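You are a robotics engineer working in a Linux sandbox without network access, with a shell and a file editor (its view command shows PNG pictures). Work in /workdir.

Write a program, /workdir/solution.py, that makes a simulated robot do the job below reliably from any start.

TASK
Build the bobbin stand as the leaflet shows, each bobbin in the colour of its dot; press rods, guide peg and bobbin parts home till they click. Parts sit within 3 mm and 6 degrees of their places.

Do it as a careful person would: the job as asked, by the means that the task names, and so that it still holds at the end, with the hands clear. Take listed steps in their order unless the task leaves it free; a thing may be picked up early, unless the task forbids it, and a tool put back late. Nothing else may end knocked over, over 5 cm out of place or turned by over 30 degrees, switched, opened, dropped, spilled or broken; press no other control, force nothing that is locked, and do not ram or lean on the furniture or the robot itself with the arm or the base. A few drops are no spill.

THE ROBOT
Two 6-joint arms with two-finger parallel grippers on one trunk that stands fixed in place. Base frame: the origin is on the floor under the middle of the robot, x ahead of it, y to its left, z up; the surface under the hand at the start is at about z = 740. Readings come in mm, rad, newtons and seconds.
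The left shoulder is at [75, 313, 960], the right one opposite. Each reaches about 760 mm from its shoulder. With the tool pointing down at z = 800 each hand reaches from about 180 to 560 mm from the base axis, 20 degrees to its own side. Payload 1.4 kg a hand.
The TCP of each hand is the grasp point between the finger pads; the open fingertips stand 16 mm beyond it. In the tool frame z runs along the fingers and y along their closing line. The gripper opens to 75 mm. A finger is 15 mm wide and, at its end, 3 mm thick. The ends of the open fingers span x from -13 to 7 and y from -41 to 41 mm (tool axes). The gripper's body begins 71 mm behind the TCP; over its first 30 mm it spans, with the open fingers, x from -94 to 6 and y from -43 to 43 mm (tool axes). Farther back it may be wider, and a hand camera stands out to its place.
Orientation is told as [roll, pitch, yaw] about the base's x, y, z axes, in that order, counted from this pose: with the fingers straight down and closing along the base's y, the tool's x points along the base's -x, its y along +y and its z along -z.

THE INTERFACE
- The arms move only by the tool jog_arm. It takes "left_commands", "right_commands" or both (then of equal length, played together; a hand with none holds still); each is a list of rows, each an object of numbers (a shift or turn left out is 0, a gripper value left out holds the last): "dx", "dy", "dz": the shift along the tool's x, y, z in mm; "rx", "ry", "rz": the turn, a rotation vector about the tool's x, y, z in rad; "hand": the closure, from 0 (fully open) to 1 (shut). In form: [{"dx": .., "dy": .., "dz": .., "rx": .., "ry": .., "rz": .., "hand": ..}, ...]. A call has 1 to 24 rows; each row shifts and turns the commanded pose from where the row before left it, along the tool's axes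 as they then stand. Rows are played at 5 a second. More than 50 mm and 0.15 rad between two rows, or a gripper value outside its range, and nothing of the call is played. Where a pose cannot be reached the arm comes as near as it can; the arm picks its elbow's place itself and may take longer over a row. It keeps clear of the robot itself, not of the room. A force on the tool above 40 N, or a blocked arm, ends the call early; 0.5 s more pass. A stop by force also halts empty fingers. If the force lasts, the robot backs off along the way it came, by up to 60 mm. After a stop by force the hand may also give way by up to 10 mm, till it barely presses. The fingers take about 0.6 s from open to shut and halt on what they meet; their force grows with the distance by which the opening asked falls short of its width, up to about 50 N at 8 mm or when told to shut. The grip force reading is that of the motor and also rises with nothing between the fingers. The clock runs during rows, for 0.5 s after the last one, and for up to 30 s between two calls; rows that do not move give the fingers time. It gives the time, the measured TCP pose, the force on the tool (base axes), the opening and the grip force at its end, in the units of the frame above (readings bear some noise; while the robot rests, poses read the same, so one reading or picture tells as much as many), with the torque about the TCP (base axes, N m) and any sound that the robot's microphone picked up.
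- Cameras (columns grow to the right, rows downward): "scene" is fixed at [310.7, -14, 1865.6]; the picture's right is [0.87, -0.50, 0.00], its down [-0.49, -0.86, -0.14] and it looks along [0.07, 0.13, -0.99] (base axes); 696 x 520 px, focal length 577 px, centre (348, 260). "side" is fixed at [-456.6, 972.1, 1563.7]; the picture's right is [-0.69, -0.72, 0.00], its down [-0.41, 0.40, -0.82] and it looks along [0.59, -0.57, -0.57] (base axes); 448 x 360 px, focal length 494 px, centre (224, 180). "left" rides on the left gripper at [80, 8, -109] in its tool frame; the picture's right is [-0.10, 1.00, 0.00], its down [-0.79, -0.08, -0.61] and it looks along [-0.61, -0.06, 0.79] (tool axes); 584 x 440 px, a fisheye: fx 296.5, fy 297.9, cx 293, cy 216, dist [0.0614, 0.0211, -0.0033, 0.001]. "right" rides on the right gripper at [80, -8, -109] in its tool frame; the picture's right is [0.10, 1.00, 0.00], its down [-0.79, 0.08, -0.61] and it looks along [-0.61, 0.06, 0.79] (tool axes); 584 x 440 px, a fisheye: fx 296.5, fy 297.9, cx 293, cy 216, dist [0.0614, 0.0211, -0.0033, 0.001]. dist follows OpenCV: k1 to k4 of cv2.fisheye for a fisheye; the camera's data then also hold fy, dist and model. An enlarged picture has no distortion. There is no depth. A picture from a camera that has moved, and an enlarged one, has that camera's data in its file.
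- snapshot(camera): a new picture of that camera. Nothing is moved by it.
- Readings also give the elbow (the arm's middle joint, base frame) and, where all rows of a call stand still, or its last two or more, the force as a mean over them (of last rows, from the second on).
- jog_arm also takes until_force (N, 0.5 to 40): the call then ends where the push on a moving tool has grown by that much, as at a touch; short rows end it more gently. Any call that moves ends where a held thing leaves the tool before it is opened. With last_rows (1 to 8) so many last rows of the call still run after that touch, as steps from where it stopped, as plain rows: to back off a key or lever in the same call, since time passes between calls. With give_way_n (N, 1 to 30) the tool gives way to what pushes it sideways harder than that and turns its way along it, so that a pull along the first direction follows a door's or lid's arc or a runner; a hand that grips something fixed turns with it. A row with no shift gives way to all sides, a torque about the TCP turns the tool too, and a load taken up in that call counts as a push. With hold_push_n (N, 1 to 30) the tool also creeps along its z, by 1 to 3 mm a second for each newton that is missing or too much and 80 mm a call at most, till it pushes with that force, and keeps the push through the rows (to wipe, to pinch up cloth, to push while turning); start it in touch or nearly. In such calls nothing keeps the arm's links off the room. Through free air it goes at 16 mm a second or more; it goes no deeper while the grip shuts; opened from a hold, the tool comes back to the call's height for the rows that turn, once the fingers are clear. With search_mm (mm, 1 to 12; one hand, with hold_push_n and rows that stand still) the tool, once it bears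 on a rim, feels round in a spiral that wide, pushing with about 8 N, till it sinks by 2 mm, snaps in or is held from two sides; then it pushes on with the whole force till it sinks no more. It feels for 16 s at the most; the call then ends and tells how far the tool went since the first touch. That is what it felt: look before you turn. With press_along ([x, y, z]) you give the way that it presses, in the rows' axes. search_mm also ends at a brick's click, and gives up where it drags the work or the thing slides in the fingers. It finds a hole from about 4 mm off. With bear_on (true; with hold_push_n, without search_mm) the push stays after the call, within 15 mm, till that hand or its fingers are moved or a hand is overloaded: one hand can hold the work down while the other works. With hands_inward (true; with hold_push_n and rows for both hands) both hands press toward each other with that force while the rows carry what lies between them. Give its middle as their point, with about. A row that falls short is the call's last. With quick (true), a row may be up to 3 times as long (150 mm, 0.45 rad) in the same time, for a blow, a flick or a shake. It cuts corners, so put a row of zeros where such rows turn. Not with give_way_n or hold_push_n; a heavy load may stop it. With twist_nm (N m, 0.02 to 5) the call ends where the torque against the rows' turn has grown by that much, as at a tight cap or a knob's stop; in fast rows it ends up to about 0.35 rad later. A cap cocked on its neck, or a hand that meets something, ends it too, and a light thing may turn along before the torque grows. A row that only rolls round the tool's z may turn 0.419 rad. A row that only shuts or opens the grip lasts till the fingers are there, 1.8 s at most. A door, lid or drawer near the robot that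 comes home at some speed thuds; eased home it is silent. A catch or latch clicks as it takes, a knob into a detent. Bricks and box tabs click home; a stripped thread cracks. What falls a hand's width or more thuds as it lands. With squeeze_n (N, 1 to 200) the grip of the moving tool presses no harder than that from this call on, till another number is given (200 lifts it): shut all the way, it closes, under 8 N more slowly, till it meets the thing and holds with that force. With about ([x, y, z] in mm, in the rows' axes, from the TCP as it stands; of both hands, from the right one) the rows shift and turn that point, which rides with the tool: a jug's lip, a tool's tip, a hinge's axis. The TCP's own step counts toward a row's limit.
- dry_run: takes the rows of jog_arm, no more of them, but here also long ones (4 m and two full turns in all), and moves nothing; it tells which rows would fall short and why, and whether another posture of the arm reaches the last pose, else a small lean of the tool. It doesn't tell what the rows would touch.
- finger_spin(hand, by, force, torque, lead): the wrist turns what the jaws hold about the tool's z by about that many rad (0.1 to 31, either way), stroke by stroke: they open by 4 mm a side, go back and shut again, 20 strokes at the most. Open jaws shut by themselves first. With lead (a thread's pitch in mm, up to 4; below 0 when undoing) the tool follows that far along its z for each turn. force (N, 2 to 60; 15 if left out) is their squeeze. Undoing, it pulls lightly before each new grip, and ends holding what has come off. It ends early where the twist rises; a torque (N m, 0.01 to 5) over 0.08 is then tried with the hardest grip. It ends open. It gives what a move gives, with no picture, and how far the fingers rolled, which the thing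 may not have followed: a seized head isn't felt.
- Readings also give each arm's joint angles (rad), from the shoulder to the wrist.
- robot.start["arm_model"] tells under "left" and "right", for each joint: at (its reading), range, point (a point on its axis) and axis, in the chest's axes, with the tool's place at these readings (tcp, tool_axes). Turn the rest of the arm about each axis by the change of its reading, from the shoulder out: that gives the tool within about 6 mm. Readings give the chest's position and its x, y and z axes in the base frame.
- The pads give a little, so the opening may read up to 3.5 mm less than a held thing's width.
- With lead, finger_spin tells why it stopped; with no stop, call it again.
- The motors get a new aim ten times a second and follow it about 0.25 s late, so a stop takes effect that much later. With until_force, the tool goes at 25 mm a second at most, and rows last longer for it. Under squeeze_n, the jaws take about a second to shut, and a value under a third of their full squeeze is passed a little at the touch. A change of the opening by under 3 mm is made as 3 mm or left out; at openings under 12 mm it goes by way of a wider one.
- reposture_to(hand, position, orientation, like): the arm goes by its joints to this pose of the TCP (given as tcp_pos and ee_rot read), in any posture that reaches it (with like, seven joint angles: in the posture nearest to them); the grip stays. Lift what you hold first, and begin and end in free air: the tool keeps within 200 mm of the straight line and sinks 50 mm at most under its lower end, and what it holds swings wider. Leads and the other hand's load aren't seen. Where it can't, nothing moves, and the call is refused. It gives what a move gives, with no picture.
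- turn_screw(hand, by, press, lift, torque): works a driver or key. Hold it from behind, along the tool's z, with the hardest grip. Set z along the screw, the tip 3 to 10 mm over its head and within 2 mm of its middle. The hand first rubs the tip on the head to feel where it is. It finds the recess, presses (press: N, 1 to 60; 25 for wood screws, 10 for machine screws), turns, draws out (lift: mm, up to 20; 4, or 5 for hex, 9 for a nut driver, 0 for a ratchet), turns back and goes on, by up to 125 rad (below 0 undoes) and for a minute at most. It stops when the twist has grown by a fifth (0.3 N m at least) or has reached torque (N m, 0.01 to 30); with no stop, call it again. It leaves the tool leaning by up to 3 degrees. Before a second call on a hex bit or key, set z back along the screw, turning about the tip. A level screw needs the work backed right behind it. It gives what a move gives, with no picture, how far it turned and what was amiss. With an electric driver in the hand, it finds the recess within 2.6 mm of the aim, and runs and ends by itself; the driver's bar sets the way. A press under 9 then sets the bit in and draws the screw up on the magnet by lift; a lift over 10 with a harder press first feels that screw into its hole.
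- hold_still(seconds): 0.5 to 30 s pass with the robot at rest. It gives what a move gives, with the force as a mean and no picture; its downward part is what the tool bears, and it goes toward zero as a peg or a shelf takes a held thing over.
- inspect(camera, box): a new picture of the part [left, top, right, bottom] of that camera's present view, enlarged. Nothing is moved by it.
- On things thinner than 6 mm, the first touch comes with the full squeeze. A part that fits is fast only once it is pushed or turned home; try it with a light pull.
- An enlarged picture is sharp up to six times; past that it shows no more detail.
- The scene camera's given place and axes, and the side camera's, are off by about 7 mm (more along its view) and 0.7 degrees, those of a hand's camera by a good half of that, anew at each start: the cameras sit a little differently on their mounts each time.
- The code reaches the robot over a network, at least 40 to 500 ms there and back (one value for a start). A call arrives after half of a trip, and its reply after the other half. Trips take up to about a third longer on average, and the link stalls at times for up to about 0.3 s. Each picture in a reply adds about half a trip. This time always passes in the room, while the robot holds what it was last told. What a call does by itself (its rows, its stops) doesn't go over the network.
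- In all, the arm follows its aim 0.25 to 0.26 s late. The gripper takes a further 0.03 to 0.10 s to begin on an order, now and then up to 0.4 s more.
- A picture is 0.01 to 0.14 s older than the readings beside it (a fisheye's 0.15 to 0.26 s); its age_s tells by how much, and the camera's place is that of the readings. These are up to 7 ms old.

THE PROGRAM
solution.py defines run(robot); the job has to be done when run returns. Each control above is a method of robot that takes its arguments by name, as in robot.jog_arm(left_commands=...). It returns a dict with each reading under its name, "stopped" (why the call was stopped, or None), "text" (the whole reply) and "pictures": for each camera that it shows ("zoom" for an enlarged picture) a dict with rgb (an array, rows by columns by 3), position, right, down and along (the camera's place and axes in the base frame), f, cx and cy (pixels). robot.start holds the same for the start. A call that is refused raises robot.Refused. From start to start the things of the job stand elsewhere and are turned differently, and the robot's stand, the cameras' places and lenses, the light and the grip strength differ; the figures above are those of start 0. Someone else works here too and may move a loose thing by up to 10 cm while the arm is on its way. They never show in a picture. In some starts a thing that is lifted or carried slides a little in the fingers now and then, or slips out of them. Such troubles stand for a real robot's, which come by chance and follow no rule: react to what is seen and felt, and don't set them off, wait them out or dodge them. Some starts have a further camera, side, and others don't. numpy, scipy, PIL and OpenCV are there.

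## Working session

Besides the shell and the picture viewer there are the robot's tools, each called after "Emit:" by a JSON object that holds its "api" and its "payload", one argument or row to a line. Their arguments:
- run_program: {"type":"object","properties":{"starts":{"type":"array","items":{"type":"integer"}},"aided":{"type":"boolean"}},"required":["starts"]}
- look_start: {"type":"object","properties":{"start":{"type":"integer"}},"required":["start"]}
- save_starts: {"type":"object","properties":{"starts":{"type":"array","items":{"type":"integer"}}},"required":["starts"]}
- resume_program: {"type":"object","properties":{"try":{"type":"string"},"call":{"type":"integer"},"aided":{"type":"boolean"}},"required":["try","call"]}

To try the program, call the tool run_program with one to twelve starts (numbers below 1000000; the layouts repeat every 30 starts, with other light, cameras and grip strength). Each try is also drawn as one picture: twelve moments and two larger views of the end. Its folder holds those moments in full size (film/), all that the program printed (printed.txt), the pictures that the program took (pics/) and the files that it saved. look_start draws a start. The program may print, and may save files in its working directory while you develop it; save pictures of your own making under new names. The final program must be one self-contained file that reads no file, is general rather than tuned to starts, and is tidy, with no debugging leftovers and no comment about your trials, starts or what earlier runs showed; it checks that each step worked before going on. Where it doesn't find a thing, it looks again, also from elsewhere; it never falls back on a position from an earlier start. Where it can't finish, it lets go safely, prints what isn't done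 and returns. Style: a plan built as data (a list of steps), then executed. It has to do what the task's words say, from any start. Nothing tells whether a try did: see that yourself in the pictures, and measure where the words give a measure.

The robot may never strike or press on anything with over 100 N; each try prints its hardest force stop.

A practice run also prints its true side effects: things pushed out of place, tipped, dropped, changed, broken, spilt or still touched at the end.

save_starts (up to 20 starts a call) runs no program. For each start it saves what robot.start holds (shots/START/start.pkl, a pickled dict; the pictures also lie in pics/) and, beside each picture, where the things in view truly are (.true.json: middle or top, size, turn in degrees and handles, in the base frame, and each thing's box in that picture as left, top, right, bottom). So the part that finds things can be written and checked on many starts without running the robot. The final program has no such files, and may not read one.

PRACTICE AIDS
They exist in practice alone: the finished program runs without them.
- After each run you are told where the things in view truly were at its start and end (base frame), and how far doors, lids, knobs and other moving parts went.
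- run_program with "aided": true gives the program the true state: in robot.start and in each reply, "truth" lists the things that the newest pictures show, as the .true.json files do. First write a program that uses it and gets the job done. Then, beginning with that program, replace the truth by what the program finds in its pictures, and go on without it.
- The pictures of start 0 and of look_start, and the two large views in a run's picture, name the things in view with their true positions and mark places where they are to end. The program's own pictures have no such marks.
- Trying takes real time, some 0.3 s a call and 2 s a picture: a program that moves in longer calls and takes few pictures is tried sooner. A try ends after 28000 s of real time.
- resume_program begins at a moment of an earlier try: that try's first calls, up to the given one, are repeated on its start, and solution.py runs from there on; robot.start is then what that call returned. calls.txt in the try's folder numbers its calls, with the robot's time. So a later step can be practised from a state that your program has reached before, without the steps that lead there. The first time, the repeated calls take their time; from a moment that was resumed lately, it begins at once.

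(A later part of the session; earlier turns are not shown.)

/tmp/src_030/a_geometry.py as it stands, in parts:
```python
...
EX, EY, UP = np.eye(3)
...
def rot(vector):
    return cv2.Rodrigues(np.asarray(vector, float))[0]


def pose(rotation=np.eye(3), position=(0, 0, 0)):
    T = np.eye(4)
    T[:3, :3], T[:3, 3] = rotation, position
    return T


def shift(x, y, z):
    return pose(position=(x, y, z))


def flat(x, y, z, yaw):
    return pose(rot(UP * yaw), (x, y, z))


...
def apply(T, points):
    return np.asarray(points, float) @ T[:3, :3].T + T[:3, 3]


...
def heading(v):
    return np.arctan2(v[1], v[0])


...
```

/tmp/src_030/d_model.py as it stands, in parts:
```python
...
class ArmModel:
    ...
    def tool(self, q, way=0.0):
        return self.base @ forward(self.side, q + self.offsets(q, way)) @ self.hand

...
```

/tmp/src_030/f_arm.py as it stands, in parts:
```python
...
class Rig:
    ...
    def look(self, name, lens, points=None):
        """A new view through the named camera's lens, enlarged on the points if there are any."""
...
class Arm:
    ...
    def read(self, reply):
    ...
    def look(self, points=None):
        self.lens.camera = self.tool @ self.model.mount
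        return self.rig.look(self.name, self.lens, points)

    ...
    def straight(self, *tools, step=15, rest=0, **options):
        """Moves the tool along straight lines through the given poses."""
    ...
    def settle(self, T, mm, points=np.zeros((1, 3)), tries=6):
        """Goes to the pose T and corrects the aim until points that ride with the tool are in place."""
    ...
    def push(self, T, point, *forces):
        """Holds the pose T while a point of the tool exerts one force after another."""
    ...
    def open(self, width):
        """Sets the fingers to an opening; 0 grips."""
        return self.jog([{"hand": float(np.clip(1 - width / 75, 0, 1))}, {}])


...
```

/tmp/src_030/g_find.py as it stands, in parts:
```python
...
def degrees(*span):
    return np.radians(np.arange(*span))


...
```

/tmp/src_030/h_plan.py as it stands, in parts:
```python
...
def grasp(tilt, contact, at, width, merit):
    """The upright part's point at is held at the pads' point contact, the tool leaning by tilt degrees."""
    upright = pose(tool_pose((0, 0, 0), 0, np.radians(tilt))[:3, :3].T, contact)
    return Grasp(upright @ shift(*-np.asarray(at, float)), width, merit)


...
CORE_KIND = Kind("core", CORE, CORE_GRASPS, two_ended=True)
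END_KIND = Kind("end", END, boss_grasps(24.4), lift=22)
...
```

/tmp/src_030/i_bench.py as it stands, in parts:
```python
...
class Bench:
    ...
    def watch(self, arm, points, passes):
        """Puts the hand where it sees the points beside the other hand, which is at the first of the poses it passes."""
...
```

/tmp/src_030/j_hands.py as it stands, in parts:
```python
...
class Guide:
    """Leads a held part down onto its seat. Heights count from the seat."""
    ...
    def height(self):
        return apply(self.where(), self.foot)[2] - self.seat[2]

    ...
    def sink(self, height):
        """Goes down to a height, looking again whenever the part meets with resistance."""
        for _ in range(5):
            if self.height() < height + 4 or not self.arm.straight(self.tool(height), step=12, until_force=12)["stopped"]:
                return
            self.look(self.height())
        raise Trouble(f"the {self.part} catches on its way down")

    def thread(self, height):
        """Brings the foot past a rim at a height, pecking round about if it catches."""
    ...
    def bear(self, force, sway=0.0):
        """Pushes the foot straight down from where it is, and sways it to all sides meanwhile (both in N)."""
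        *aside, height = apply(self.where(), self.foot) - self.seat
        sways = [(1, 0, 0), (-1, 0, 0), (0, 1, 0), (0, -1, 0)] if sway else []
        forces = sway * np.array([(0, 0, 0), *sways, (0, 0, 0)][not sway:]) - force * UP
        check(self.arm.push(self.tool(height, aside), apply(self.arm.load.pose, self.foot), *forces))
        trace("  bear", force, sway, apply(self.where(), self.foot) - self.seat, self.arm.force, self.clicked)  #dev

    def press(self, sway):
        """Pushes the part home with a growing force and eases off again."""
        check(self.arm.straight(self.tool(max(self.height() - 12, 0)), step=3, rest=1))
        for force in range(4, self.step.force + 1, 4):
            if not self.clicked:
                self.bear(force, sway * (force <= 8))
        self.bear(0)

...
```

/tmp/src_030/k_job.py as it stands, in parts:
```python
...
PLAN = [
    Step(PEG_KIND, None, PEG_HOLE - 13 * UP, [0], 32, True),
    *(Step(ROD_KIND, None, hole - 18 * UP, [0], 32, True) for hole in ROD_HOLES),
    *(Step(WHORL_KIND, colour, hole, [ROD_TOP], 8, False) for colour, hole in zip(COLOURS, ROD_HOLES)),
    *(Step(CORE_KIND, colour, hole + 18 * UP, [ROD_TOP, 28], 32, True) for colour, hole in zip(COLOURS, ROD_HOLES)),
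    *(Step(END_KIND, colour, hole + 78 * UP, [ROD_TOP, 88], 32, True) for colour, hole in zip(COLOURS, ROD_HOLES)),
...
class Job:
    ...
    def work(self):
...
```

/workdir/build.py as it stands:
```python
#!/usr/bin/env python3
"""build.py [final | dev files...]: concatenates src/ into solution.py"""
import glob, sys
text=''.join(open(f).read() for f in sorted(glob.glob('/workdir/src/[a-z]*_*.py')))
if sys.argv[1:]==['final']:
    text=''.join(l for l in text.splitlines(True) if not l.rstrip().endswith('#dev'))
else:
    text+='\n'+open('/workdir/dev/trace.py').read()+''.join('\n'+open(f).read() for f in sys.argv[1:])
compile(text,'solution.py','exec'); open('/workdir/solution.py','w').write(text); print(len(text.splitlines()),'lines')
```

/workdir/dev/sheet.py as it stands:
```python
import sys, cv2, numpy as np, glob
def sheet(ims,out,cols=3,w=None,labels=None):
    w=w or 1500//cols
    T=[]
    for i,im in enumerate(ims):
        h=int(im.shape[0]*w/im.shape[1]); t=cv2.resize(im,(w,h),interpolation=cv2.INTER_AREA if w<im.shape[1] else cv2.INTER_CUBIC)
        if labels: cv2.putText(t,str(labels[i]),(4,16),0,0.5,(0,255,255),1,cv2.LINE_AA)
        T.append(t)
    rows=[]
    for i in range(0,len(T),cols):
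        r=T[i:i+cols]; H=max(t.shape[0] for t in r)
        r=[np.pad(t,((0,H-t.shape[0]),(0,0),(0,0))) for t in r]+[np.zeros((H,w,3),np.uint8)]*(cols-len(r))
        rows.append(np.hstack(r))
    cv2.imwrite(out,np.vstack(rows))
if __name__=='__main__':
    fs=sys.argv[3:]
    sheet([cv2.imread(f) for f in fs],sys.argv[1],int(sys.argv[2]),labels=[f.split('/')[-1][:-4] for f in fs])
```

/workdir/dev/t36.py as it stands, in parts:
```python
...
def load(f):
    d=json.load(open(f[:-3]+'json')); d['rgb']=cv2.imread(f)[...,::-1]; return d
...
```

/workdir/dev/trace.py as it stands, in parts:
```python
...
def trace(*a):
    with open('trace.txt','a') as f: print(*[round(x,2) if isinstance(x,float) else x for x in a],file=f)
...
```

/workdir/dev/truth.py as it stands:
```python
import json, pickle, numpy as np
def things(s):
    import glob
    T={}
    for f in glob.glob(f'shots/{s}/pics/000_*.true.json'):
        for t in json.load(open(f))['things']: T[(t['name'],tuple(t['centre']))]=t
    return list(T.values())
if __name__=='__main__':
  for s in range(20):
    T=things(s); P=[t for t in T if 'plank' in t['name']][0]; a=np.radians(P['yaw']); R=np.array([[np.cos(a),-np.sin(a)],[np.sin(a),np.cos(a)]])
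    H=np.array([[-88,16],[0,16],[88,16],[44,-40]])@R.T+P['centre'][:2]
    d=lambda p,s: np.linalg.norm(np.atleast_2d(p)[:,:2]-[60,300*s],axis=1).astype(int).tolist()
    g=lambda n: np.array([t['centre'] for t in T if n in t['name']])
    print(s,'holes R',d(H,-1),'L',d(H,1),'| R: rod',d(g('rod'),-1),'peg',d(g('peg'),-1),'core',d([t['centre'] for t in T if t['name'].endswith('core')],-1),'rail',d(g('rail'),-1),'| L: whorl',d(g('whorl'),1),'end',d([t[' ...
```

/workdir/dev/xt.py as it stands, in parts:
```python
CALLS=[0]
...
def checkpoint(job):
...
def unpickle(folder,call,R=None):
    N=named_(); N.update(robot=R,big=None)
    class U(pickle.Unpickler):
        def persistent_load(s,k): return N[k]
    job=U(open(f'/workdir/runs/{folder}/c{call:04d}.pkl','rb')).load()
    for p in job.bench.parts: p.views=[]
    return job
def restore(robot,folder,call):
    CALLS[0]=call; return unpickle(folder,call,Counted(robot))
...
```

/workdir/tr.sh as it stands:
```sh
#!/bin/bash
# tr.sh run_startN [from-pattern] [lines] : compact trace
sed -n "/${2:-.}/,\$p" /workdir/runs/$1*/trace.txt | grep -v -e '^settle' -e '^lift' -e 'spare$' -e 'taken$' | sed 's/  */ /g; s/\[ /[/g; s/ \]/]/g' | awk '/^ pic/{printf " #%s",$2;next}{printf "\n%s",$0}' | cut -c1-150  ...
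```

```bash
cd /workdir && sed -n '943,1009p;1106,1173p' runs/030_start10/trace.txt | grep -e bear -e dip -e offset -e '===' -e seated -e 'in hand' | sed 's/  */ /g; s/\[ /[/g; s/ \]/]/g' | awk '/in hand/{h=$0;next}{print}' | cut -c1-80 | head -64
```

```text
 offset [[3. 1.88 79.57]] [0.19 0.01]
 offset [[-0.25 1.1 54.4]] [0.51 -0.03]
 bear 3 0 [-1.88 2.23 51.2] [-0.8 0.02 3.43] False
 bear 5 2 [-0.54 0.72 36.15] [1.87 -1.73 0.63] False
 bear 0 0.0 [0.17 1.8 34.89] [0.59 -0.46 -0.08] False
 offset [[-0.37 0.55 35.42]] [-0.21 0.78]
 offset [[-0.12 0.66 15.5]] [-0.08 0.29]
 dip 6.0 5.07 [-0.4 -0.5 0.4]
 dip 2.0 1.97 [0.3 -0.7 -0.3]
 bear 4 0.0 [0.04 0.45 -0.09] [0.52 -0.82 4.63] False
 bear 8 0.0 [0.27 0.41 -0.27] [-0.63 -0.54 7.27] False
 bear 12 0.0 [0.25 0.56 -0.89] [-0.46 -1.12 11.7] False
 bear 16 0.0 [0.24 1.59 -1.44] [-0.2 -1.06 16.59] False
 bear 20 0.0 [-0.47 1.43 -1.89] [-0.51 -0.53 19.36] False
 bear 24 0.0 [-1.7 2.31 -4.07] [-0.43 -0.92 23.04] False
 bear 28 0.0 [-2.7 2.05 -8.77] [0.35 -1.5 27.16] False
 bear 32 0.0 [-2.44 1.98 -9.16] [0.48 -1.11 32.47] False
 bear 0 0.0 [0.53 1.07 0.63] [-1.04 0.44 -0.54] False
 offset [[-0.28 0.79 0.83]] [-0.19 0.09]
 bear 4 1.5 [-0.55 -0.26 -0.03] [-0.21 -0.68 2.98] False
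 bear 8 1.5 [0.43 0.63 -0.28] [0.32 -1.18 8.17] False
 bear 12 0.0 [-0.11 0.55 -0.79] [0.05 -1.05 11.91] False
 bear 16 0.0 [-0.71 0.85 -1.37] [0.52 -1.23 16.08] False
 bear 20 0.0 [-2.21 0.31 -2.67] [-0.68 -2.07 20.04] False
 bear 24 0.0 [-2.41 0.87 -3.74] [0.12 -1.61 23.8] False
 bear 28 0.0 [-3.15 0.99 -8.52] [0.62 -1.94 26.05] False
 bear 32 0.0 [-2.75 1.12 -9.19] [0.6 -1.68 31.67] False
 bear 0 0.0 [-0.02 -0.3 0.31] [-0.99 -0.04 -0.15] False
 offset [[-0.09 0.7 0.62]] [-0.11 0.08]
seated purple end False 0.85 0.69 0.15
 offset [[0.45 -1.84 80.57]] [0.17 -0.34]
 offset [[-1.76 -0.23 56.61]] [0.19 -0.44]
 bear 3 0 [-2.4 1.62 51.99] [-0.17 0.69 1.14] False
 bear 5 2 [-0.76 -4.1 52.06] [0.09 -1.58 5.26] False
 bear 8 2.5 [0.12 -6.11 51.47] [-0.02 -0.54 8.06] False
 bear 0 0.0 [1.45 -6.1 53.99] [-0.65 0.58 -0.58] False
 offset [[-1.1 -1.12 57.2]] [0.29 -0.09]
 bear 3 0 [-4.13 2.51 51.79] [-0.29 0.33 2.41] False
 bear 5 2 [-0.95 0.07 45.3] [1.43 -0.94 -0.19] False
 bear 0 0.0 [0.23 -0.21 45.75] [-0.84 0.56 -0.66] False
 offset [[0.48 -0.84 46.13]] [-1. 0.41]
 offset [[-0.31 0.19 15.74]] [-0.4 -0.13]
 dip 6.0 5.96 [0.3 -0.2 -0.6]
 dip 2.0 1.95 [-1. -0.4 0.3]
 bear 4 0.0 [-0.23 -0.49 -0.15] [-0.7 -0.93 4.99] False
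 bear 8 0.0 [0.42 0.06 -0.49] [-0.59 -0.44 9.08] False
 bear 12 0.0 [0.47 0.15 -0.61] [-0.11 -0.51 12.74] False
 bear 16 0.0 [0.48 0.14 -0.78] [-1.16 -0.03 16.24] False
 bear 20 0.0 [0.42 -0.16 -0.69] [-0.22 -0.41 20.47] False
 bear 24 0.0 [-1.69 -0.07 -2.27] [-0.69 0.21 23.82] False
 bear 28 0.0 [-3.36 1.14 -5.44] [0.53 -0.32 26.18] False
 bear 32 0.0 [-3.12 0.46 -5.4] [0.04 -0.1 31.9] False
 bear 0 0.0 [0.26 -0.62 -0.3] [-0.37 0.3 0.5] False
 offset [[0.12 -0.3 0.02]] [-0.04 -0.17]
 bear 4 1.5 [-0.03 -0.92 -0.02] [-0.24 -0.4 3.32] False
 bear 8 1.5 [0.38 -0.67 0.01] [-0.61 -0.51 8.12] False
 bear 12 0.0 [0.72 -0.59 -0.28] [0.11 -0.77 12.73] False
 bear 16 0.0 [0.34 -0.84 -0.37] [-0.01 -0.78 16.44] False
 bear 20 0.0 [0.4 -0.76 -0.47] [-0.41 -0.31 20.47] False
 bear 24 0.0 [-1.91 0.32 -2.57] [-0.44 -0.33 23.18] False
 bear 28 0.0 [-3.08 0.33 -5.17] [0.66 -0.29 27.78] False
 bear 32 0.0 [-3.38 0.49 -5.48] [0.63 -0.4 31.79] False
 bear 0 0.0 [0.75 -0.78 0.05] [-0.12 0.14 1.96] False
 offset [[0.25 -0.53 0.11]] [-0.36 -0.07]
```

```bash
cd /workdir && python3 - <<'EOF'
import sys; sys.path.insert(0,'dev'); import truth
for t in truth.things(10):
    if 'teal' in t['name'] or 'orange bobbin core' in t['name']: print({k:v for k,v in t.items() if k!='box'})
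EOF
ls runs/030_start10/*sharpen* | sed -n '15,26p' | tr '\n' ' '; grep -e 'sharpen.*core' -A1 runs/030_start10/trace.txt runs/030_start3/trace.txt | grep pic | tr '\n' ' '
```

```text
{'name': 'teal bobbin whorl', 'centre': [490.0, 298.0, 760.0], 'size': [60.0, 60.0, 28.0], 'yaw': 101.0, 'tilt': 0, 'foot_top_z': [746.0, 774.0]}
{'name': 'orange bobbin core', 'centre': [295.0, -260.0, 763.0], 'size': [33.0, 33.0, 70.0], 'yaw': -33.0, 'tilt': 90, 'foot_top_z': [740.0, 785.0]}
{'name': 'teal bobbin core', 'centre': [236.0, -347.0, 781.0], 'size': [33.0, 33.0, 70.0], 'yaw': -45.0, 'tilt': 0, 'foot_top_z': [746.0, 816.0]}
{'name': 'teal bobbin end', 'centre': [544.0, 413.0, 761.0], 'size': [60.0, 60.0, 30.0], 'yaw': 98.0, 'tilt': 0, 'foot_top_z': [746.0, 776.0]}
runs/030_start10/v070_sharpen.jpg runs/030_start10/v071_sharpen.jpg runs/030_start10/v080_sharpen.jpg runs/030_start10/v081_sharpen.jpg runs/030_start10/v088_sharpen.jpg runs/030_start10/v089_sharpen.jpg runs/030_start10/v099_sharpen.jpg runs/030_start10/v100_sharpen.jpg runs/030_start10/v110_sharpen.jpg runs/030_start10/v111_sharpen.jpg runs/030_start10/v121_sharpen.jpg runs/030_start10/v122_sharpen.jpg runs/030_start10/trace.txt-   pic 80 runs/030_start10/trace.txt-   pic 81 runs/030_start10/trace.txt-   pic 88 runs/030_start10/trace.txt-   pic 89 runs/030_start10/trace.txt-   pic 99 runs/030_start10/trace.txt-   pic 100 runs/030_start3/trace.txt-   pic 68 runs/030_start3/trace.txt-   pic 69 runs/030_start3/trace.txt-   pic 77 runs/030_start3/trace.txt-   pic 78 runs/030_start3/trace.txt-   pic 88 runs/030_start3/trace.txt-   pic 89 
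```

```bash
cd /workdir && python3 dev/sheet.py /tmp/a.jpg 3 runs/030_start10/v081* runs/030_start10/v089* runs/030_start10/v100* runs/030_start3/v069* runs/030_start3/v078* runs/030_start3/v089*
```

```text
(no output)
```

View /tmp/a.jpg

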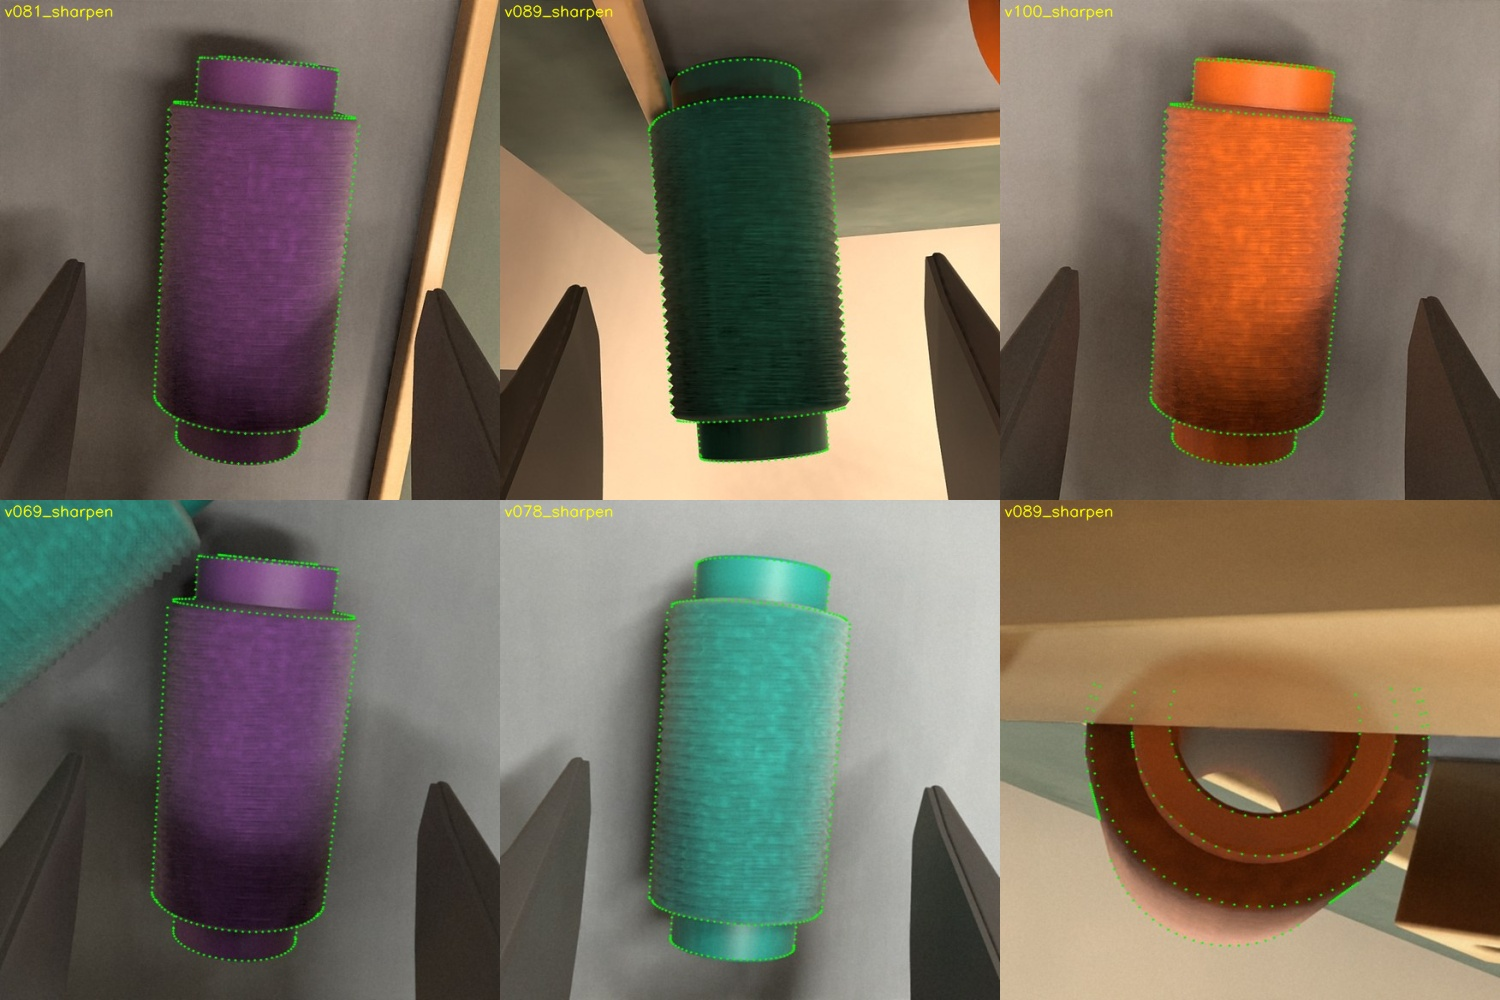

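```bash
cd /workdir && cat > dev/t37.py <<'EOF'
exec(open('dev/lib.py').read()); exec(open('dev/trace.py').read()); exec(open('dev/xt.py').read())
import truth,os
for s in (3,10):
    F=f'030_start{s}'; T={t['name']:t for t in truth.things(s)}
    for f in sorted(glob.glob(f'runs/{F}/c[01]*.pkl')):
        c=int(f[-8:-4]); job=unpickle(F,c)
        if job.errand and job.errand.part.kind is CORE_KIND:
            st,p,m=job.errand; a=(m.pick.tool@m.grasp.pose)[:3,2]*np.sign((m.place.tool@m.grasp.pose)[2,2])
            t=T[p.colour+' bobbin core']; print(s,c,p.colour,m.arm.name,m.home,'up end',a,'heading-yaw',round((np.degrees(heading(a))-t['yaw']+180)%360-180),t['yaw'])
print([(round(t['yaw']),t['tilt']) for s in range(20) for t in truth.things(s) if t['name'].endswith('core')])
EOF
python3 dev/t37.py; grep -e CHECKPOINT -e '===' runs/030_start10/trace.txt | sed -n '22,36p' | cut -c1-40 | tr '\n' ';'
```

```text
3 582 purple right True up end [0.98 0.21 0.01] heading-yaw 90 -78.0
3 660 teal right True up end [ 0.81 -0.59  0.01] heading-yaw -90 54.0
3 774 orange right True up end [-0.7   0.71 -0.01] heading-yaw -90 -135.0
10 654 purple right True up end [1.   0.01 0.01] heading-yaw 91 -90.0
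10 724 teal left True up end [-0.01 -0.    1.  ] heading-yaw -133 -45.0
10 833 orange right True up end [ 0.87  0.5  -0.01] heading-yaw 63 -33.0
[(-130, 90), (-146, 90), (-91, 90), (5, 90), (106, 90), (23, 90), (-31, 90), (-121, 90), (5, 90), (-135, 90), (54, 90), (-78, 90), (-24, 90), (88, 90), (-40, 90), (-96, 90), (25, 0), (-59, 90), (-139, 90), (67, 90), (14, 90), (21, 90), (-172, 90), (-161, 90), (-151, 90), (-44, 90), (112, 0), (5, 90), (-22, 90), (-177, 90), (-33, 90), (-45, 0), (-90, 90), (20, 90), (-42, 90), (18, 90), (-45, 90), (43, 90), (-7, 90), (50, 90), (-142, 90), (-92, 90), (168, 90), (156, 90), (33, 90), (5, 90), (153, 90), (-7, 90), (-11, 90), (-46, 90), (155, 90), (49, 90), (82, 90), (12, 90), (168, 90), (-8, 90), (82, 89), (-14, 90), (-28, 90), (41, 90)]
CHECKPOINT 574 cpu 107;=== orange whorl left -0.69 -15 -15 seat;CHECKPOINT 589 cpu 110;CHECKPOINT 635 cpu 116;=== purple core right -0.96 -19 70 seat ;CHECKPOINT 654 cpu 120;CHECKPOINT 699 cpu 124;=== teal core left -0.7 55 55 seat 1293.;CHECKPOINT 724 cpu 128;CHECKPOINT 795 cpu 136;=== orange core right -0.62 -28 62 seat ;=== orange core right -1.19 -20 70 seat ;CHECKPOINT 833 cpu 147;CHECKPOINT 926 cpu 160;=== purple end left -0.14 25 25 seat 177;
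```

```bash
cd /workdir && cat > dev/x9.py <<'EOF'
def run(robot):
    for t in robot.start['truth']:
        if 'core' in t['name'] or 'rod' in t['name'] or 'whorl' in t['name']: print({k:v for k,v in t.items() if k in('name','centre','yaw','tilt')})
    r=robot.snapshot(camera='scene')
    for t in r['truth']:
        if 'core' in t['name'] or 'rod' in t['name']: print({k:v for k,v in t.items() if k not in('box','size')})
EOF
./build.py dev/xt.py dev/x9.py; for s in 10 3; do awk '/^===/{on=/core/} on&&/bear|dip|seated/' runs/030_start$s/trace.txt | tr -d '[]' | awk '/seated/{print " | "$0;next} /dip/{printf " d%s:%.1f/%.0f",$2,$3,$6;next}{printf " b%s:%.1f",$2,$6}' | sed 's/.* d14.0/ d14.0/' | cut -c1-330; done
```

```text
2083 lines
 b3:105.0 b0:104.2 d6.0:7.5/0 d2.0:4.0/0 b4:1.5 b8:2.2 b12:1.8 b16:0.3 b20:-0.0 b0:-0.7 | seated purple core True 0.72 0.22 0.08
 b4:-41.2 b8:-41.6 b12:-42.7 b16:-48.8 b20:-48.7 b24:-48.8 b28:-48.8 b32:-48.8 b0:-48.5 b4:81.6 b8:162.1 b12:240.4 d108.0:107.8/1 d104.0:102.7/-0 d6.0:7.5/0 d2.0:7.3/5 b3:7.9 b5:3.0 b0:5.5 b4:1.1 b8:1.0 b12:0.6 b16:-0.6 b0:-0.3 | seated teal core True 0.77 0.11 0.13
 d108.0:108.2/0 d104.0:105.1/-0 b3:10.0 b5:10.4 b8:10.9 b0:12.4 b3:8.8 b5:8.9 b8:9.6 b0:10.2 d6.0:8.3/0 d2.0:8.5/5 b3:8.8 b5:8.9 b8:9.5 b0:11.9 b3:9.0 b5:8.9 b8:9.5 b0:8.8 d6.0:8.1/1 d2.0:2.7/0 b4:2.0 b8:2.1 b12:1.6 b16:-0.3 b0:1.1 | seated orange core True 0.76 0.1 0.04
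 d108.0:109.4/0 d104.0:103.8/-0 d6.0:8.1/0 d2.0:8.3/3 b3:8.3 b5:3.8 b0:6.0 d6.0:6.2/1 d2.0:1.1/0 b4:1.5 b8:1.6 b12:0.4 b16:-1.3 b20:-2.3 b0:2.9 | seated purple core True 0.66 0.13 0.04
 b3:106.3 b0:108.6 d108.0:108.6/-1 d104.0:104.3/-0 b3:10.2 b5:10.3 b8:10.2 b0:11.3 b3:10.1 b5:10.1 b8:10.4 b0:13.5 d6.0:8.6/-0 b3:8.8 b5:8.7 b8:2.5 b0:3.4 b4:1.8 b8:1.7 b12:0.9 b16:-0.6 b20:-1.3 b0:1.0 | seated teal core True 0.71 0.14 0.06
 b3:100.2 b0:98.4 d6.0:8.8/1 b3:9.0 b5:8.7 b8:8.9 b0:9.3 d6.0:8.3/1 d2.0:8.5/2 b3:8.8 b5:8.3 b8:8.1 b0:10.3 b3:9.2 b5:8.9 b8:2.1 b0:3.9 b4:2.0 b8:1.9 b12:1.7 b0:0.9 | seated orange core True 0.68 0.18 0.3
```

Emit:
{"api": "resume_program", "payload": {
  "try": "030_start10",
  "call": 926,
  "aided": true
}}

```text
start 10: the program ran to its end; ended at 1783 s after 1 calls; force stops 0; side effects: none; picture: runs/031_start10/film.png
truly, at the start (base frame, mm): bobbin stand plank middle [392.0, 65.0, 755.0], turned -22.0 degrees; orange bobbin whorl middle [272.0, 415.0, 760.0], turned -55.0 degrees; teal bobbin whorl middle [490.0, 298.0, 760.0], turned 101.0 degrees; purple bobbin whorl middle [414.0, 405.0, 760.0], turned -22.0 degrees; beech top rail middle [419.0, -263.0, 756.0], turned -93.0 degrees; white guide peg middle [565.0, -437.0, 749.0], turned 90.0 degrees; steel bobbin rod middle [518.0, -188.0, 820.0], turned -93.0 degrees; orange bobbin core middle [295.0, -260.0, 763.0], turned -33.0 degrees; orange bobbin end middle [247.0, 273.0, 761.0], turned 77.0 degrees; steel bobbin rod middle [515.0, -238.0, 820.0], turned -93.0 degrees; teal bobbin core middle [236.0, -347.0, 781.0], turned -45.0 degrees; teal bobbin end middle [544.0, 413.0, 761.0], turned 98.0 degrees; steel bobbin rod middle [512.0, -288.0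, 820.0], turned -93.0 degrees; purple bobbin core middle [341.0, -171.0, 763.0], turned -90.0 degrees; purple bobbin end middle [397.0, 290.0, 762.0], turned -90.0 degrees; bobbin end tray middle [397.0, 350.0, 748.0], turned -90.0 degrees
truly, at the end (base frame, mm): bobbin stand plank middle [391.0, 70.0, 755.0], turned -23.0 degrees; orange bobbin whorl middle [317.0, 120.0, 784.0], turned 133.0 degrees; teal bobbin whorl middle [398.0, 84.0, 784.0], turned 105.0 degrees; purple bobbin whorl middle [479.0, 50.0, 784.0], turned -141.0 degrees; beech top rail middle [388.0, -181.0, 756.0], turned -116.0 degrees; white guide peg middle [416.0, 16.0, 787.0], turned 158.0 degrees; steel bobbin rod middle [398.0, 85.0, 826.0], turned -95.0 degrees; orange bobbin core middle [317.0, 120.0, 823.0], turned -107.0 degrees; orange bobbin end middle [247.0, 273.0, 761.0], turned 77.0 degrees; steel bobbin rod middle [317.0, 119.0, 826.0], turned -45.0 degrees; teal bobbin core middle [398.0, 84.0, 823.0], turned -26.0 degrees; teal bobbin end middle [544.0, 413.0, 761.0], turned 98.0 degrees; steel bobbin rod middle [479.0, 50.0, 826.0], turned -63.0 degrees; purple bobbin core middle [479.0, 50.0, 823.0], turned -71.0 degrees; purple bobbin end middle [397.0, 290.0, 762.0], turned -90.0 degrees; bobbin end tray middle [397.0, 350.0, 748.0], turned -90.0 degrees
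{'name': 'orange bobbin whorl', 'centre': [317.0, 120.0, 784.0], 'yaw': 133.0, 'tilt': 0}
{'name': 'teal bobbin whorl', 'centre': [398.0, 84.0, 784.0], 'yaw': 105.0, 'tilt': 0}
{'name': 'purple bobbin whorl', 'centre': [479.0, 50.0, 784.0], 'yaw': -141.0, 'tilt': 0}
{'name': 'steel bobbin rod', 'centre': [398.0, 85.0, 826.0], 'yaw': -95.0, 'tilt': 0}
{'name': 'orange bobbin core', 'centre': [317.0, 120.0, 823.0], 'yaw': -107.0, 'tilt': 0}
{'name': 'steel bobbin rod', 'centre': [317.0, 119.0, 826.0], 'yaw': -45.0, 'tilt': 0}
{'name': 'teal bobbin core', 'centre': [398.0, 84.0, 823.0], 'yaw': -26.0, 'tilt': 0}
{'name': 'steel bobbin rod', 'centre': [479.0, 50.0, 826.0], 'yaw': -63.0, 'tilt': 0}
{'name': 'purple bobbin core', 'centre': [479.0, 50.0, 823.0], 'yaw': -71.0, 'tilt': 0}
{'name': 'steel bobbin rod', 'centre': [398.0, 85.0, 826.0], 'yaw': -95.0, 'tilt': 0, 'foot_top_z': [752.0, 900.0]}
{'name': 'orange bobbin core', 'centre': [317.0, 120.0, 823.0], 'yaw': -107.0, 'tilt': 0, 'foot_top_z': [788.0, 858.0]}
{'name': 'steel bobbin rod', 'centre': [317.0, 119.0, 826.0], 'yaw': -45.0, 'tilt': 0, 'foot_top_z': [752.0, 900.0]}
{'name': 'teal bobbin core', 'centre': [398.0, 84.0, 823.0], 'yaw': -26.0, 'tilt': 0, 'foot_top_z': [788.0, 858.0]}
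{'name': 'steel bobbin rod', 'centre': [479.0, 50.0, 826.0], 'yaw': -63.0, 'tilt': 0, 'foot_top_z': [752.0, 900.0]}
{'name': 'purple bobbin core', 'centre': [479.0, 50.0, 823.0], 'yaw': -71.0, 'tilt': 0, 'foot_top_z': [788.0, 858.0]}
```

```bash
cd /workdir
cat > dev/x10.py <<'EOF'
def run(robot):
    job=restore(robot,'030_start10',635)
    CORE_KIND.turns=CORE_KIND.turns[:36]
    for p in job.bench.parts:
        if p.kind is CORE_KIND and p.colour!='teal' and p.pose[0,2]>0: p.pose=p.pose@pose(rot(EX*np.pi),UP*70)
    for col in ('purple','orange'):
        for k in (CORE_KIND,END_KIND):
            job.todo=[s for s in PLAN if s.kind is k and s.colour==col]; job.work()
            print([(t['name'],t['yaw'],t['tilt']) for t in robot.snapshot(camera='scene')['truth'] if col in t['name']]); CALLS[0]+=1
EOF
./build.py dev/xt.py dev/x10.py; sed -n '/CHECKPOINT 724/,$p' runs/030_start10/trace.txt | grep -v settle | head -14 | sed 's/  */ /g' | cut -c1-140; ./tr.sh 030_start0 "=== teal whorl" 42 | grep -v -e neighbour -e '^plank' -e 'plank moved' | cut -c1-120
```

```text
2086 lines
CHECKPOINT 724 cpu 128
feel 0.71 199 [-0.02 0.01 0.02 -0.01 -0.13 0.01]
 pic 91
 bear 4 0.0 [-142.7 -402.21 -41.17] [ 0.07 -0.28 2.03] False
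 bear 8 0.0 [-143.34 -403.33 -41.58] [-0.01 -1.43 7.79] False
 bear 12 0.0 [-143.56 -402.44 -42.67] [-0.39 -1.07 10.95] False
 bear 16 0.0 [-144.45 -397.21 -48.83] [-0.2 -0.6 14.7] False
 bear 20 0.0 [-144.45 -397.21 -48.73] [-0.6 -1.7 14.5] False
 bear 24 0.0 [-144.56 -397.17 -48.83] [-1.3 -0.1 13.7] False
 bear 28 0.0 [-144.56 -397.17 -48.83] [ 0.4 -1.4 14.1] False
 bear 32 0.0 [-144.56 -397.17 -48.83] [ 0. -0.7 14.3] False
 bear 0 0.0 [-145.12 -397.36 -48.54] [ 0.6 -2.96 12.43] False
measure 0.78 113 0.5 186 [-0. 0.1 0. -0. 0. -0. ] [ 0.2 -1.7 0.3 0.2 -0.1 0.2]
 pic 92

=== teal whorl left -0.79 -15 -15 seat 477.1
round 0.94 121 [-0.43 0.48 0.23]
sharpen teal whorl 0.92 0.92 458 [0.06 -0.66 0.43 -0.65 -1.19 0.] #41
sharpen teal whorl 0.91 0.58 894 [-0.68 0.95 0.08 -0.02 0.05 0.] #42
grip 14.6 [0.72 -0.38 0.93]
feel 0.91 381 [0.63 0.65 -0.01 -0.22 0.06 0.12] #43
CHECKPOINT 356 cpu 78
feel 0.95 382 [-0.02 0.01 0. 0.02 0.03 0.01] #44
watch -0.27 945 [318.17 118.01 984.6]
measure 0.89 844 0.93 191 [-2.1 -1.5 0.3 0. 0.2 -0.4] [0. 2.4 -0.6 -0.3 0. -0.1] #45
 in hand [0.01 0. 0. -0. -0.03 0.12]
 offset [[2.16 3.29 157.76]] [0.31 -0.02]
measure 0.91 838 0.93 191 [0.1 0. -0. -0. 0. 0.] [-0. 0.1 0.1 0. 0. -0.] #46
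 in hand [-0.01 -0.01 0. -0.02 0.03 0.07]
 offset [[2.15 3.19 157.86]] [0.32 0.01]
TROUBLE something is in the way of the left hand
feel 0.94 382 [-0.01 -0.02 -0.01 -0.04 0.04 -0.02] #47
watch -0.27 945 [318.17 118.01 984.6]
measure 0.89 841 0.96 191 [-2. -1.3 0.3 -0. 0.2 -0.3] [0.1 2.4 -0.3 -0.3 0. -0.1] #48
 in hand [0.01 0. 0.02 -0.01 -0.07 0.11]
 offset [[1.91 3.15 157.88]] [0.31 -0.01]
measure 0.9 837 0.95 191 [-0. -0.1 0.1 -0. -0. -0.] [-0.1 0.1 -0.2 0. -0. -0.1] #49
 in hand [-0.01 0.01 -0.02 0.03 0.05 0.08]
 offset [[2. 3.12 157.81]] [0.32 0.03]
TROUBLE something is in the way of the left hand
feel 0.95 382 [-0.02 -0.01 -0. -0.03 0.04 -0.01] #50
watch -0.27 945 [318.17 118.01 984.6]
measure 0.91 837 0.97 191 [-1.7 -1.2 -0.1 -0. 0.2 -0.3] [-0.2 2.2 -0.8 -0.3 -0. -0.1] #51
 in hand [0.01 -0. 0.01 -0. -0.06 0.07]
 offset [[1.69 3.02 158.35]] [0.27 -0.03]
measure 0.9 834 0.94 191 [-0.1 -0.1 0.3 0. 0. -0.1] [0. 0.1 0.2 0. 0. -0.1] #52
 in hand [0. -0. -0.01 -0.02 0.02 0.08]
 offset [[1.81 3.03 158.08]] [0.29 0.03]
TROUBLE something is in the way of the left hand
```

Emit:
{"api": "resume_program", "payload": {
  "try": "030_start10",
  "call": 635,
  "aided": true
}}

```text
start 10: the program ran to its end; ended at 2024 s after 446 calls; force stops 0; side effects: none; picture: runs/032_start10/film.png
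truly, at the start (base frame, mm): bobbin stand plank middle [392.0, 65.0, 755.0], turned -22.0 degrees; orange bobbin whorl middle [272.0, 415.0, 760.0], turned -55.0 degrees; teal bobbin whorl middle [490.0, 298.0, 760.0], turned 101.0 degrees; purple bobbin whorl middle [414.0, 405.0, 760.0], turned -22.0 degrees; beech top rail middle [419.0, -263.0, 756.0], turned -93.0 degrees; white guide peg middle [565.0, -437.0, 749.0], turned 90.0 degrees; steel bobbin rod middle [518.0, -188.0, 820.0], turned -93.0 degrees; orange bobbin core middle [295.0, -260.0, 763.0], turned -33.0 degrees; orange bobbin end middle [247.0, 273.0, 761.0], turned 77.0 degrees; steel bobbin rod middle [515.0, -238.0, 820.0], turned -93.0 degrees; teal bobbin core middle [236.0, -347.0, 781.0], turned -45.0 degrees; teal bobbin end middle [544.0, 413.0, 761.0], turned 98.0 degrees; steel bobbin rod middle [512.0, -288.0, 820.0], turned -93.0 degrees; purple bobbin core middle [341.0, -171.0, 763.0], turned -90.0 degrees; purple bobbin end middle [397.0, 290.0, 762.0], turned -90.0 degrees; bobbin end tray middle [397.0, 350.0, 748.0], turned -90.0 degrees
truly, at the end (base frame, mm): bobbin stand plank middle [391.0, 66.0, 755.0], turned -21.0 degrees; orange bobbin whorl middle [314.0, 113.0, 784.0], turned 141.0 degrees; teal bobbin whorl middle [397.0, 81.0, 784.0], turned 101.0 degrees; purple bobbin whorl middle [479.0, 49.0, 784.0], turned -143.0 degrees; beech top rail middle [418.0, -262.0, 756.0], turned -93.0 degrees; white guide peg middle [418.0, 13.0, 787.0], turned 160.0 degrees; steel bobbin rod middle [397.0, 81.0, 826.0], turned -93.0 degrees; orange bobbin core middle [314.0, 113.0, 823.0], turned -76.0 degrees; orange bobbin end middle [314.0, 113.0, 863.0], turned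 125.0 degrees; steel bobbin rod middle [315.0, 113.0, 826.0], turned -43.0 degrees; teal bobbin core middle [235.0, -347.0, 781.0], turned -45.0 degrees; teal bobbin end middle [544.0, 413.0, 761.0], turned 98.0 degrees; steel bobbin rod middle [479.0, 50.0, 826.0], turned -61.0 degrees; purple bobbin core middle [479.0, 49.0, 823.0], turned 29.0 degrees; purple bobbin end middle [479.0, 49.0, 863.0], turned -120.0 degrees; bobbin end tray middle [397.0, 350.0, 748.0], turned -90.0 degrees
seated purple core True 0.74 0.1 0.0 1464
[('purple bobbin whorl', -143.0, 0), ('purple bobbin core', 28.0, 180), ('purple bobbin end', -90.0, 0)]
seated purple end False 0.85 0.5 0.2 1719
The purple end sits in its place and was pressed hard, but no click was heard.
[('purple bobbin whorl', -143.0, 0), ('purple bobbin core', 29.0, 180), ('purple bobbin end', -120.0, 0)]
seated orange core True 0.69 0.2 0.0 1839
[('orange bobbin whorl', 139.0, 0), ('orange bobbin core', -78.0, 180), ('orange bobbin end', 77.0, 0)]
seated orange end False 0.8 0.4 0.0 2019
The orange end sits in its place and was pressed hard, but no click was heard.
[('orange bobbin whorl', 141.0, 0), ('orange bobbin core', -76.0, 180), ('orange bobbin end', 125.0, 0)]
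```

```bash
cd /workdir
cat > prof.sh <<'EOF'
#!/bin/bash
# prof.sh run_startN kindpattern : force/height profile
awk -v k="$2" '/^===/{on=($0~k)} on&&/bear|dip|seated|TROUBLE/' /workdir/runs/$1/trace.txt | tr -d '[]' | awk '/seated|TROUBLE/{print " | "$0;next} /dip/{printf " d%s:%.1f/%.0f",$2,$3,$6;next}{printf " b%s:%.1f%s",$2,$6,($10=="True"?"*":"")}' | cut -c1-${3:-400}
EOF
chmod +x prof.sh; for s in 0 3 10; do ./prof.sh 030_start$s "peg|rod" | sed 's/.*\(d[0-9.]*:[^d]*d[0-9.]*:[^d]*|\)/\1/' | cut -c1-170; done; ./prof.sh 030_start3 " end " 600 | sed 's/b12:[^|]*b0:/.. b0:/'; ./prof.sh 032_start10 " end " 600| sed 's/b12:[^|]*b0:/.. b0:/'
```

```text
 d9.0:12.6/2 b3:10.7 b5:9.0 b8:5.2 b0:6.5 b4:5.5 b8:4.5 b12:2.1 b16:-4.4* b0:0.5* | seated guide peg True 0.78 0.69 1.28
 d14.0:18.1/2 b3:11.1 b0:10.3 b4:0.7 b8:-0.6* b0:0.4* | seated rod True 0.93 0.54 0.12
d14.0:14.7/-1 d10.0:11.9/-1 b4:1.2 b8:-0.2 b12:-1.4* b0:0.9* | seated rod True 0.94 0.57 0.05
d14.0:15.5/-0 d10.0:10.9/0 b4:0.8 b8:-0.6* b0:0.7* | seated rod True 0.98 0.68 0.04
 d9.0:12.4/1 b3:13.0 b5:6.5 b0:6.3 b4:6.6 b8:5.5 b12:5.5 b16:2.4* b0:0.5* | seated guide peg True 0.76 0.33 0.21
 d14.0:17.6/5 b3:14.1 b5:6.2 b0:6.0 b4:1.9 b8:1.0* b0:0.8* | seated rod True 0.96 0.55 0.27
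 b3:17.9 b5:18.6 b8:18.4 b0:19.5 b3:18.2 b5:18.2 b8:18.5 b0:18.5 b3:18.9 b5:18.6 b8:18.9 b0:19.5 d14.0:17.4/3 b3:12.9 b0:13.1 b4:1.9 b8:1.1* b0:0.4* | seated rod True 0.9
 d14.0:17.9/2 b3:15.7 b5:10.7 b0:11.6 b4:1.9 b8:0.3* b0:0.3* | seated rod True 0.96 0.7 0.08
d9.0:13.8/6 b3:14.2 b5:12.5 b8:10.4 b0:10.5 d9.0:14.6/17 b3:15.4 b5:13.1 | TROUBLE a move was stopped: stopped in row 24 (right hand): the arm was blocked; the commanded 
 | TROUBLE the guide peg is not to be seen in the fingers
 | TROUBLE the guide peg is not to be seen in the fingers
 b3:10.5 b5:5.9 b0:6.0 b4:5.9 b8:4.9 b12:4.6 b16:1.1* b0:0.6* | seated guide peg True 0.73 0.98 1.38
d14.0:14.5/-1 d10.0:11.2/-0 b4:2.1 b8:3.0 b12:1.5* b0:0.2* | seated rod True 0.88 0.51 0.11
 b3:18.1 b5:18.4 b8:18.5 b0:19.1 b3:18.5 b5:18.6 b8:18.7 b0:19.6 d14.0:17.3/6 b3:16.2 b5:13.2 b8:7.3 b0:7.0 b4:1.1 b8:1.2 b12:-0.6* b0:-0.1* | seated rod True 0.91 0.48 0
d14.0:14.2/-1 d10.0:10.6/-0 b4:2.1 b8:2.4 b12:1.0* b0:0.1* | seated rod True 0.95 0.69 0.07
 | TROUBLE something is in the way of the right hand
 b3:52.3 b5:52.4 b8:52.3 b0:52.7 b3:43.0 b0:41.6 d6.0:6.8/-0 d2.0:1.7/0 b4:0.4 b8:0.6 .. b0:0.2 | seated orange end False 0.83 0.46 0.04
 | TROUBLE a move was stopped: stopped in row 5 (left hand): the held thing left the tool; the commanded pose is now the measured one
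 d48.0:46.4/-0 d44.0:44.0/-1 d6.0:7.2/-0 d2.0:2.8/-1 b4:0.1 b8:0.0 .. b0:0.5 | seated teal end False 0.79 0.17 0.15
 b3:44.5 b0:42.8 d6.0:7.9/4 d2.0:8.1/5 b3:8.2 b5:0.1 b0:0.1 b4:0.2 b8:0.1 .. b0:0.1 | seated purple end False 0.82 0.48 0.08
 d48.0:51.8/2 b3:51.3 b5:51.3 b8:51.1 b0:53.7 b3:52.0 b5:51.9 b8:31.0 b0:29.9 b3:7.1 b5:7.0 b8:6.8 b0:7.5 b3:7.7 b5:7.4 b8:7.1 b0:10.1 d6.0:7.5/0 d2.0:1.2/-1 b4:-0.3 b8:-0.5 .. b0:0.1 | seated purple end False 0.85 0.55 0.22
 d48.0:49.2/-0 d44.0:45.8/1 b3:11.0 b5:8.0 b8:7.6 b0:8.1 b3:8.8 b5:1.8 b0:2.2 b4:-0.1 b8:-0.2 .. b0:0.1 | seated orange end False 0.8 0.38 0.05
```

```bash
cd /workdir && cat > dev/x11.py <<'EOF'
def run(robot):
    job=restore(robot,'030_start10',926)
    job.todo=[s for s in PLAN if s.kind is END_KIND and s.colour=='orange']
    def lead(g):
        arm=g.arm; g.thread(g.gates[0]); g.watch(10); g.sink(16); g.look(10); checkpoint(job)
        pt=lambda: apply(arm.load.pose,g.foot)
        def yaws():
            T={t['name']:t for t in arm.rig.reply.get('truth',[])}
            CALLS[0]+=1; T={t['name']:t for t in robot.snapshot(camera='scene')['truth']}
            return [T.get(f'{g.part.colour} bobbin {k}',{}).get('yaw') for k in ('end','core')]
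        def down(tag,f=(0,0,0),R=np.eye(3),slow=False):
            def T(h):
                c=g.seat+h*UP; return shift(*c)@pose(R)@shift(*-c)@g.tool(h)
            arm.straight(T(13),step=4); arm.settle(T(12),1.0,pt()[None],tries=3); hs=[]
            for h in (np.arange(9,-1,-.5) if slow else (7,3,-1)):
                if np.any(f) and h<7: arm.push(T(h),pt(),np.array(f,float))
                else: arm.straight(T(h),step=1.5,rest=3*slow)
                hs.append(g.height())
            g.bear(4); h=g.height()
            if h>6.5: g.bear(5,2); h=g.height()
            g.bear(0); trace('TEST',tag,round(h,1),np.array(hs)[-3:].round(1),yaws() if tag.startswith('yaw') else '')
            if 2.5<h<6.5:
                g.press(0); trace('TEST pressed',g.clicked,yaws())
                if g.clicked: raise SystemError
        down('slow',slow=True)
        for f in ((3,0,0),(-3,0,0),(0,3,0),(0,-3,0)): down(f'side {f}',f)
        for ax in (EX,-EX,EY,-EY): down(f'lean {ax}',R=rot(ax*.06))
        def spin(a):
            arm.straight(g.tool(13),step=4); c=g.seat; g.part.pose=shift(*c)@flat(0,0,0,a)@shift(*-c)@g.part.pose; arm.straight(g.tool(13),step=8)
        for half in (0,1):
            if half==0: spin(-1.45)
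            for k in range(12):
                if k: spin(np.radians(15))
                if k%3==0: g.look(10)
                down(f'yaw {half} {k}')
            if half==0:
                arm.straight(g.tool(0),step=3); arm.open(45); c=g.seat; g.part.pose=shift(*c)@flat(0,0,0,-2.88)@shift(*-c)@g.part.pose
                for a in np.linspace(2.88,0,12): arm.straight(shift(*c)@flat(0,0,0,a)@shift(*-c)@g.tool(1.5),step=8)
                arm.settle(g.tool(0),1); arm.open(0); g.look(0); spin(np.radians(15))
        raise SystemError
    Guide.lead=lead
    try: job.work()
    except SystemError: pass
EOF
./build.py dev/xt.py dev/x11.py
```

```text
2120 lines
```

Emit:
{"api": "resume_program", "payload": {
  "try": "030_start10",
  "call": 926,
  "aided": true
}}

```text
start 10: the program crashed; ended at 3449 s after 913 calls; force stops 0; side effects: none; picture: runs/033_start10/film.png
truly, at the start (base frame, mm): bobbin stand plank middle [392.0, 65.0, 755.0], turned -22.0 degrees; orange bobbin whorl middle [272.0, 415.0, 760.0], turned -55.0 degrees; teal bobbin whorl middle [490.0, 298.0, 760.0], turned 101.0 degrees; purple bobbin whorl middle [414.0, 405.0, 760.0], turned -22.0 degrees; beech top rail middle [419.0, -263.0, 756.0], turned -93.0 degrees; white guide peg middle [565.0, -437.0, 749.0], turned 90.0 degrees; steel bobbin rod middle [518.0, -188.0, 820.0], turned -93.0 degrees; orange bobbin core middle [295.0, -260.0, 763.0], turned -33.0 degrees; orange bobbin end middle [247.0, 273.0, 761.0], turned 77.0 degrees; steel bobbin rod middle [515.0, -238.0, 820.0], turned -93.0 degrees; teal bobbin core middle [236.0, -347.0, 781.0], turned -45.0 degrees; teal bobbin end middle [544.0, 413.0, 761.0], turned 98.0 degrees; steel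 bobbin rod middle [512.0, -288.0, 820.0], turned -93.0 degrees; purple bobbin core middle [341.0, -171.0, 763.0], turned -90.0 degrees; purple bobbin end middle [397.0, 290.0, 762.0], turned -90.0 degrees; bobbin end tray middle [397.0, 350.0, 748.0], turned -90.0 degrees
truly, at the end (base frame, mm): bobbin stand plank middle [391.0, 71.0, 755.0], turned -23.0 degrees; orange bobbin whorl middle [317.0, 120.0, 784.0], turned 133.0 degrees; teal bobbin whorl middle [398.0, 85.0, 784.0], turned 104.0 degrees; purple bobbin whorl middle [479.0, 50.0, 784.0], turned -142.0 degrees; beech top rail middle [388.0, -181.0, 756.0], turned -116.0 degrees; white guide peg middle [416.0, 16.0, 787.0], turned 158.0 degrees; steel bobbin rod middle [398.0, 85.0, 826.0], turned -96.0 degrees; orange bobbin core middle [317.0, 120.0, 823.0], turned -106.0 degrees; orange bobbin end middle [321.0, -103.0, 761.0], turned 97.0 degrees; steel bobbin rod middle [317.0, 120.0, 826.0], turned -45.0 degrees; teal bobbin core middle [398.0, 85.0, 823.0], turned -27.0 degrees; teal bobbin end middle [544.0, 413.0, 761.0], turned 98.0 degrees; steel bobbin rod middle [479.0, 50.0, 826.0], turned -63.0 degrees; purple bobbin core middle [479.0, 50.0, 823.0], turned -71.0 degrees; purple bobbin end middle [397.0, 290.0, 762.0], turned -90.0 degrees; bobbin core tray middle [366.0, -169.0, 755.0], turned -116.0 degrees
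Trying again: something is in the way of the left hand.
Trying again: something is in the way of the left hand.
Trying again: something is in the way of the left hand.
Trying again: something is in the way of the left hand.
Trying again: something is in the way of the left hand.
Trying again: something is in the way of the left hand.
Trying again: something is in the way of the left hand.
Trying again: something is in the way of the left hand.
Trying again: something is in the way of the left hand.
Trying again: something is in the way of the left hand.
Trying again: something is in the way of the left hand.
Trying again: something is in the way of the left hand.
Traceback (most recent call last):
  File "solution.py", line 2119, in run
    try: job.work()
         ~~~~~~~~^^
  File "solution.py", line 1856, in work
    raise Trouble("too many attempts have failed")
<run_path>.Trouble: too many attempts have failed
```

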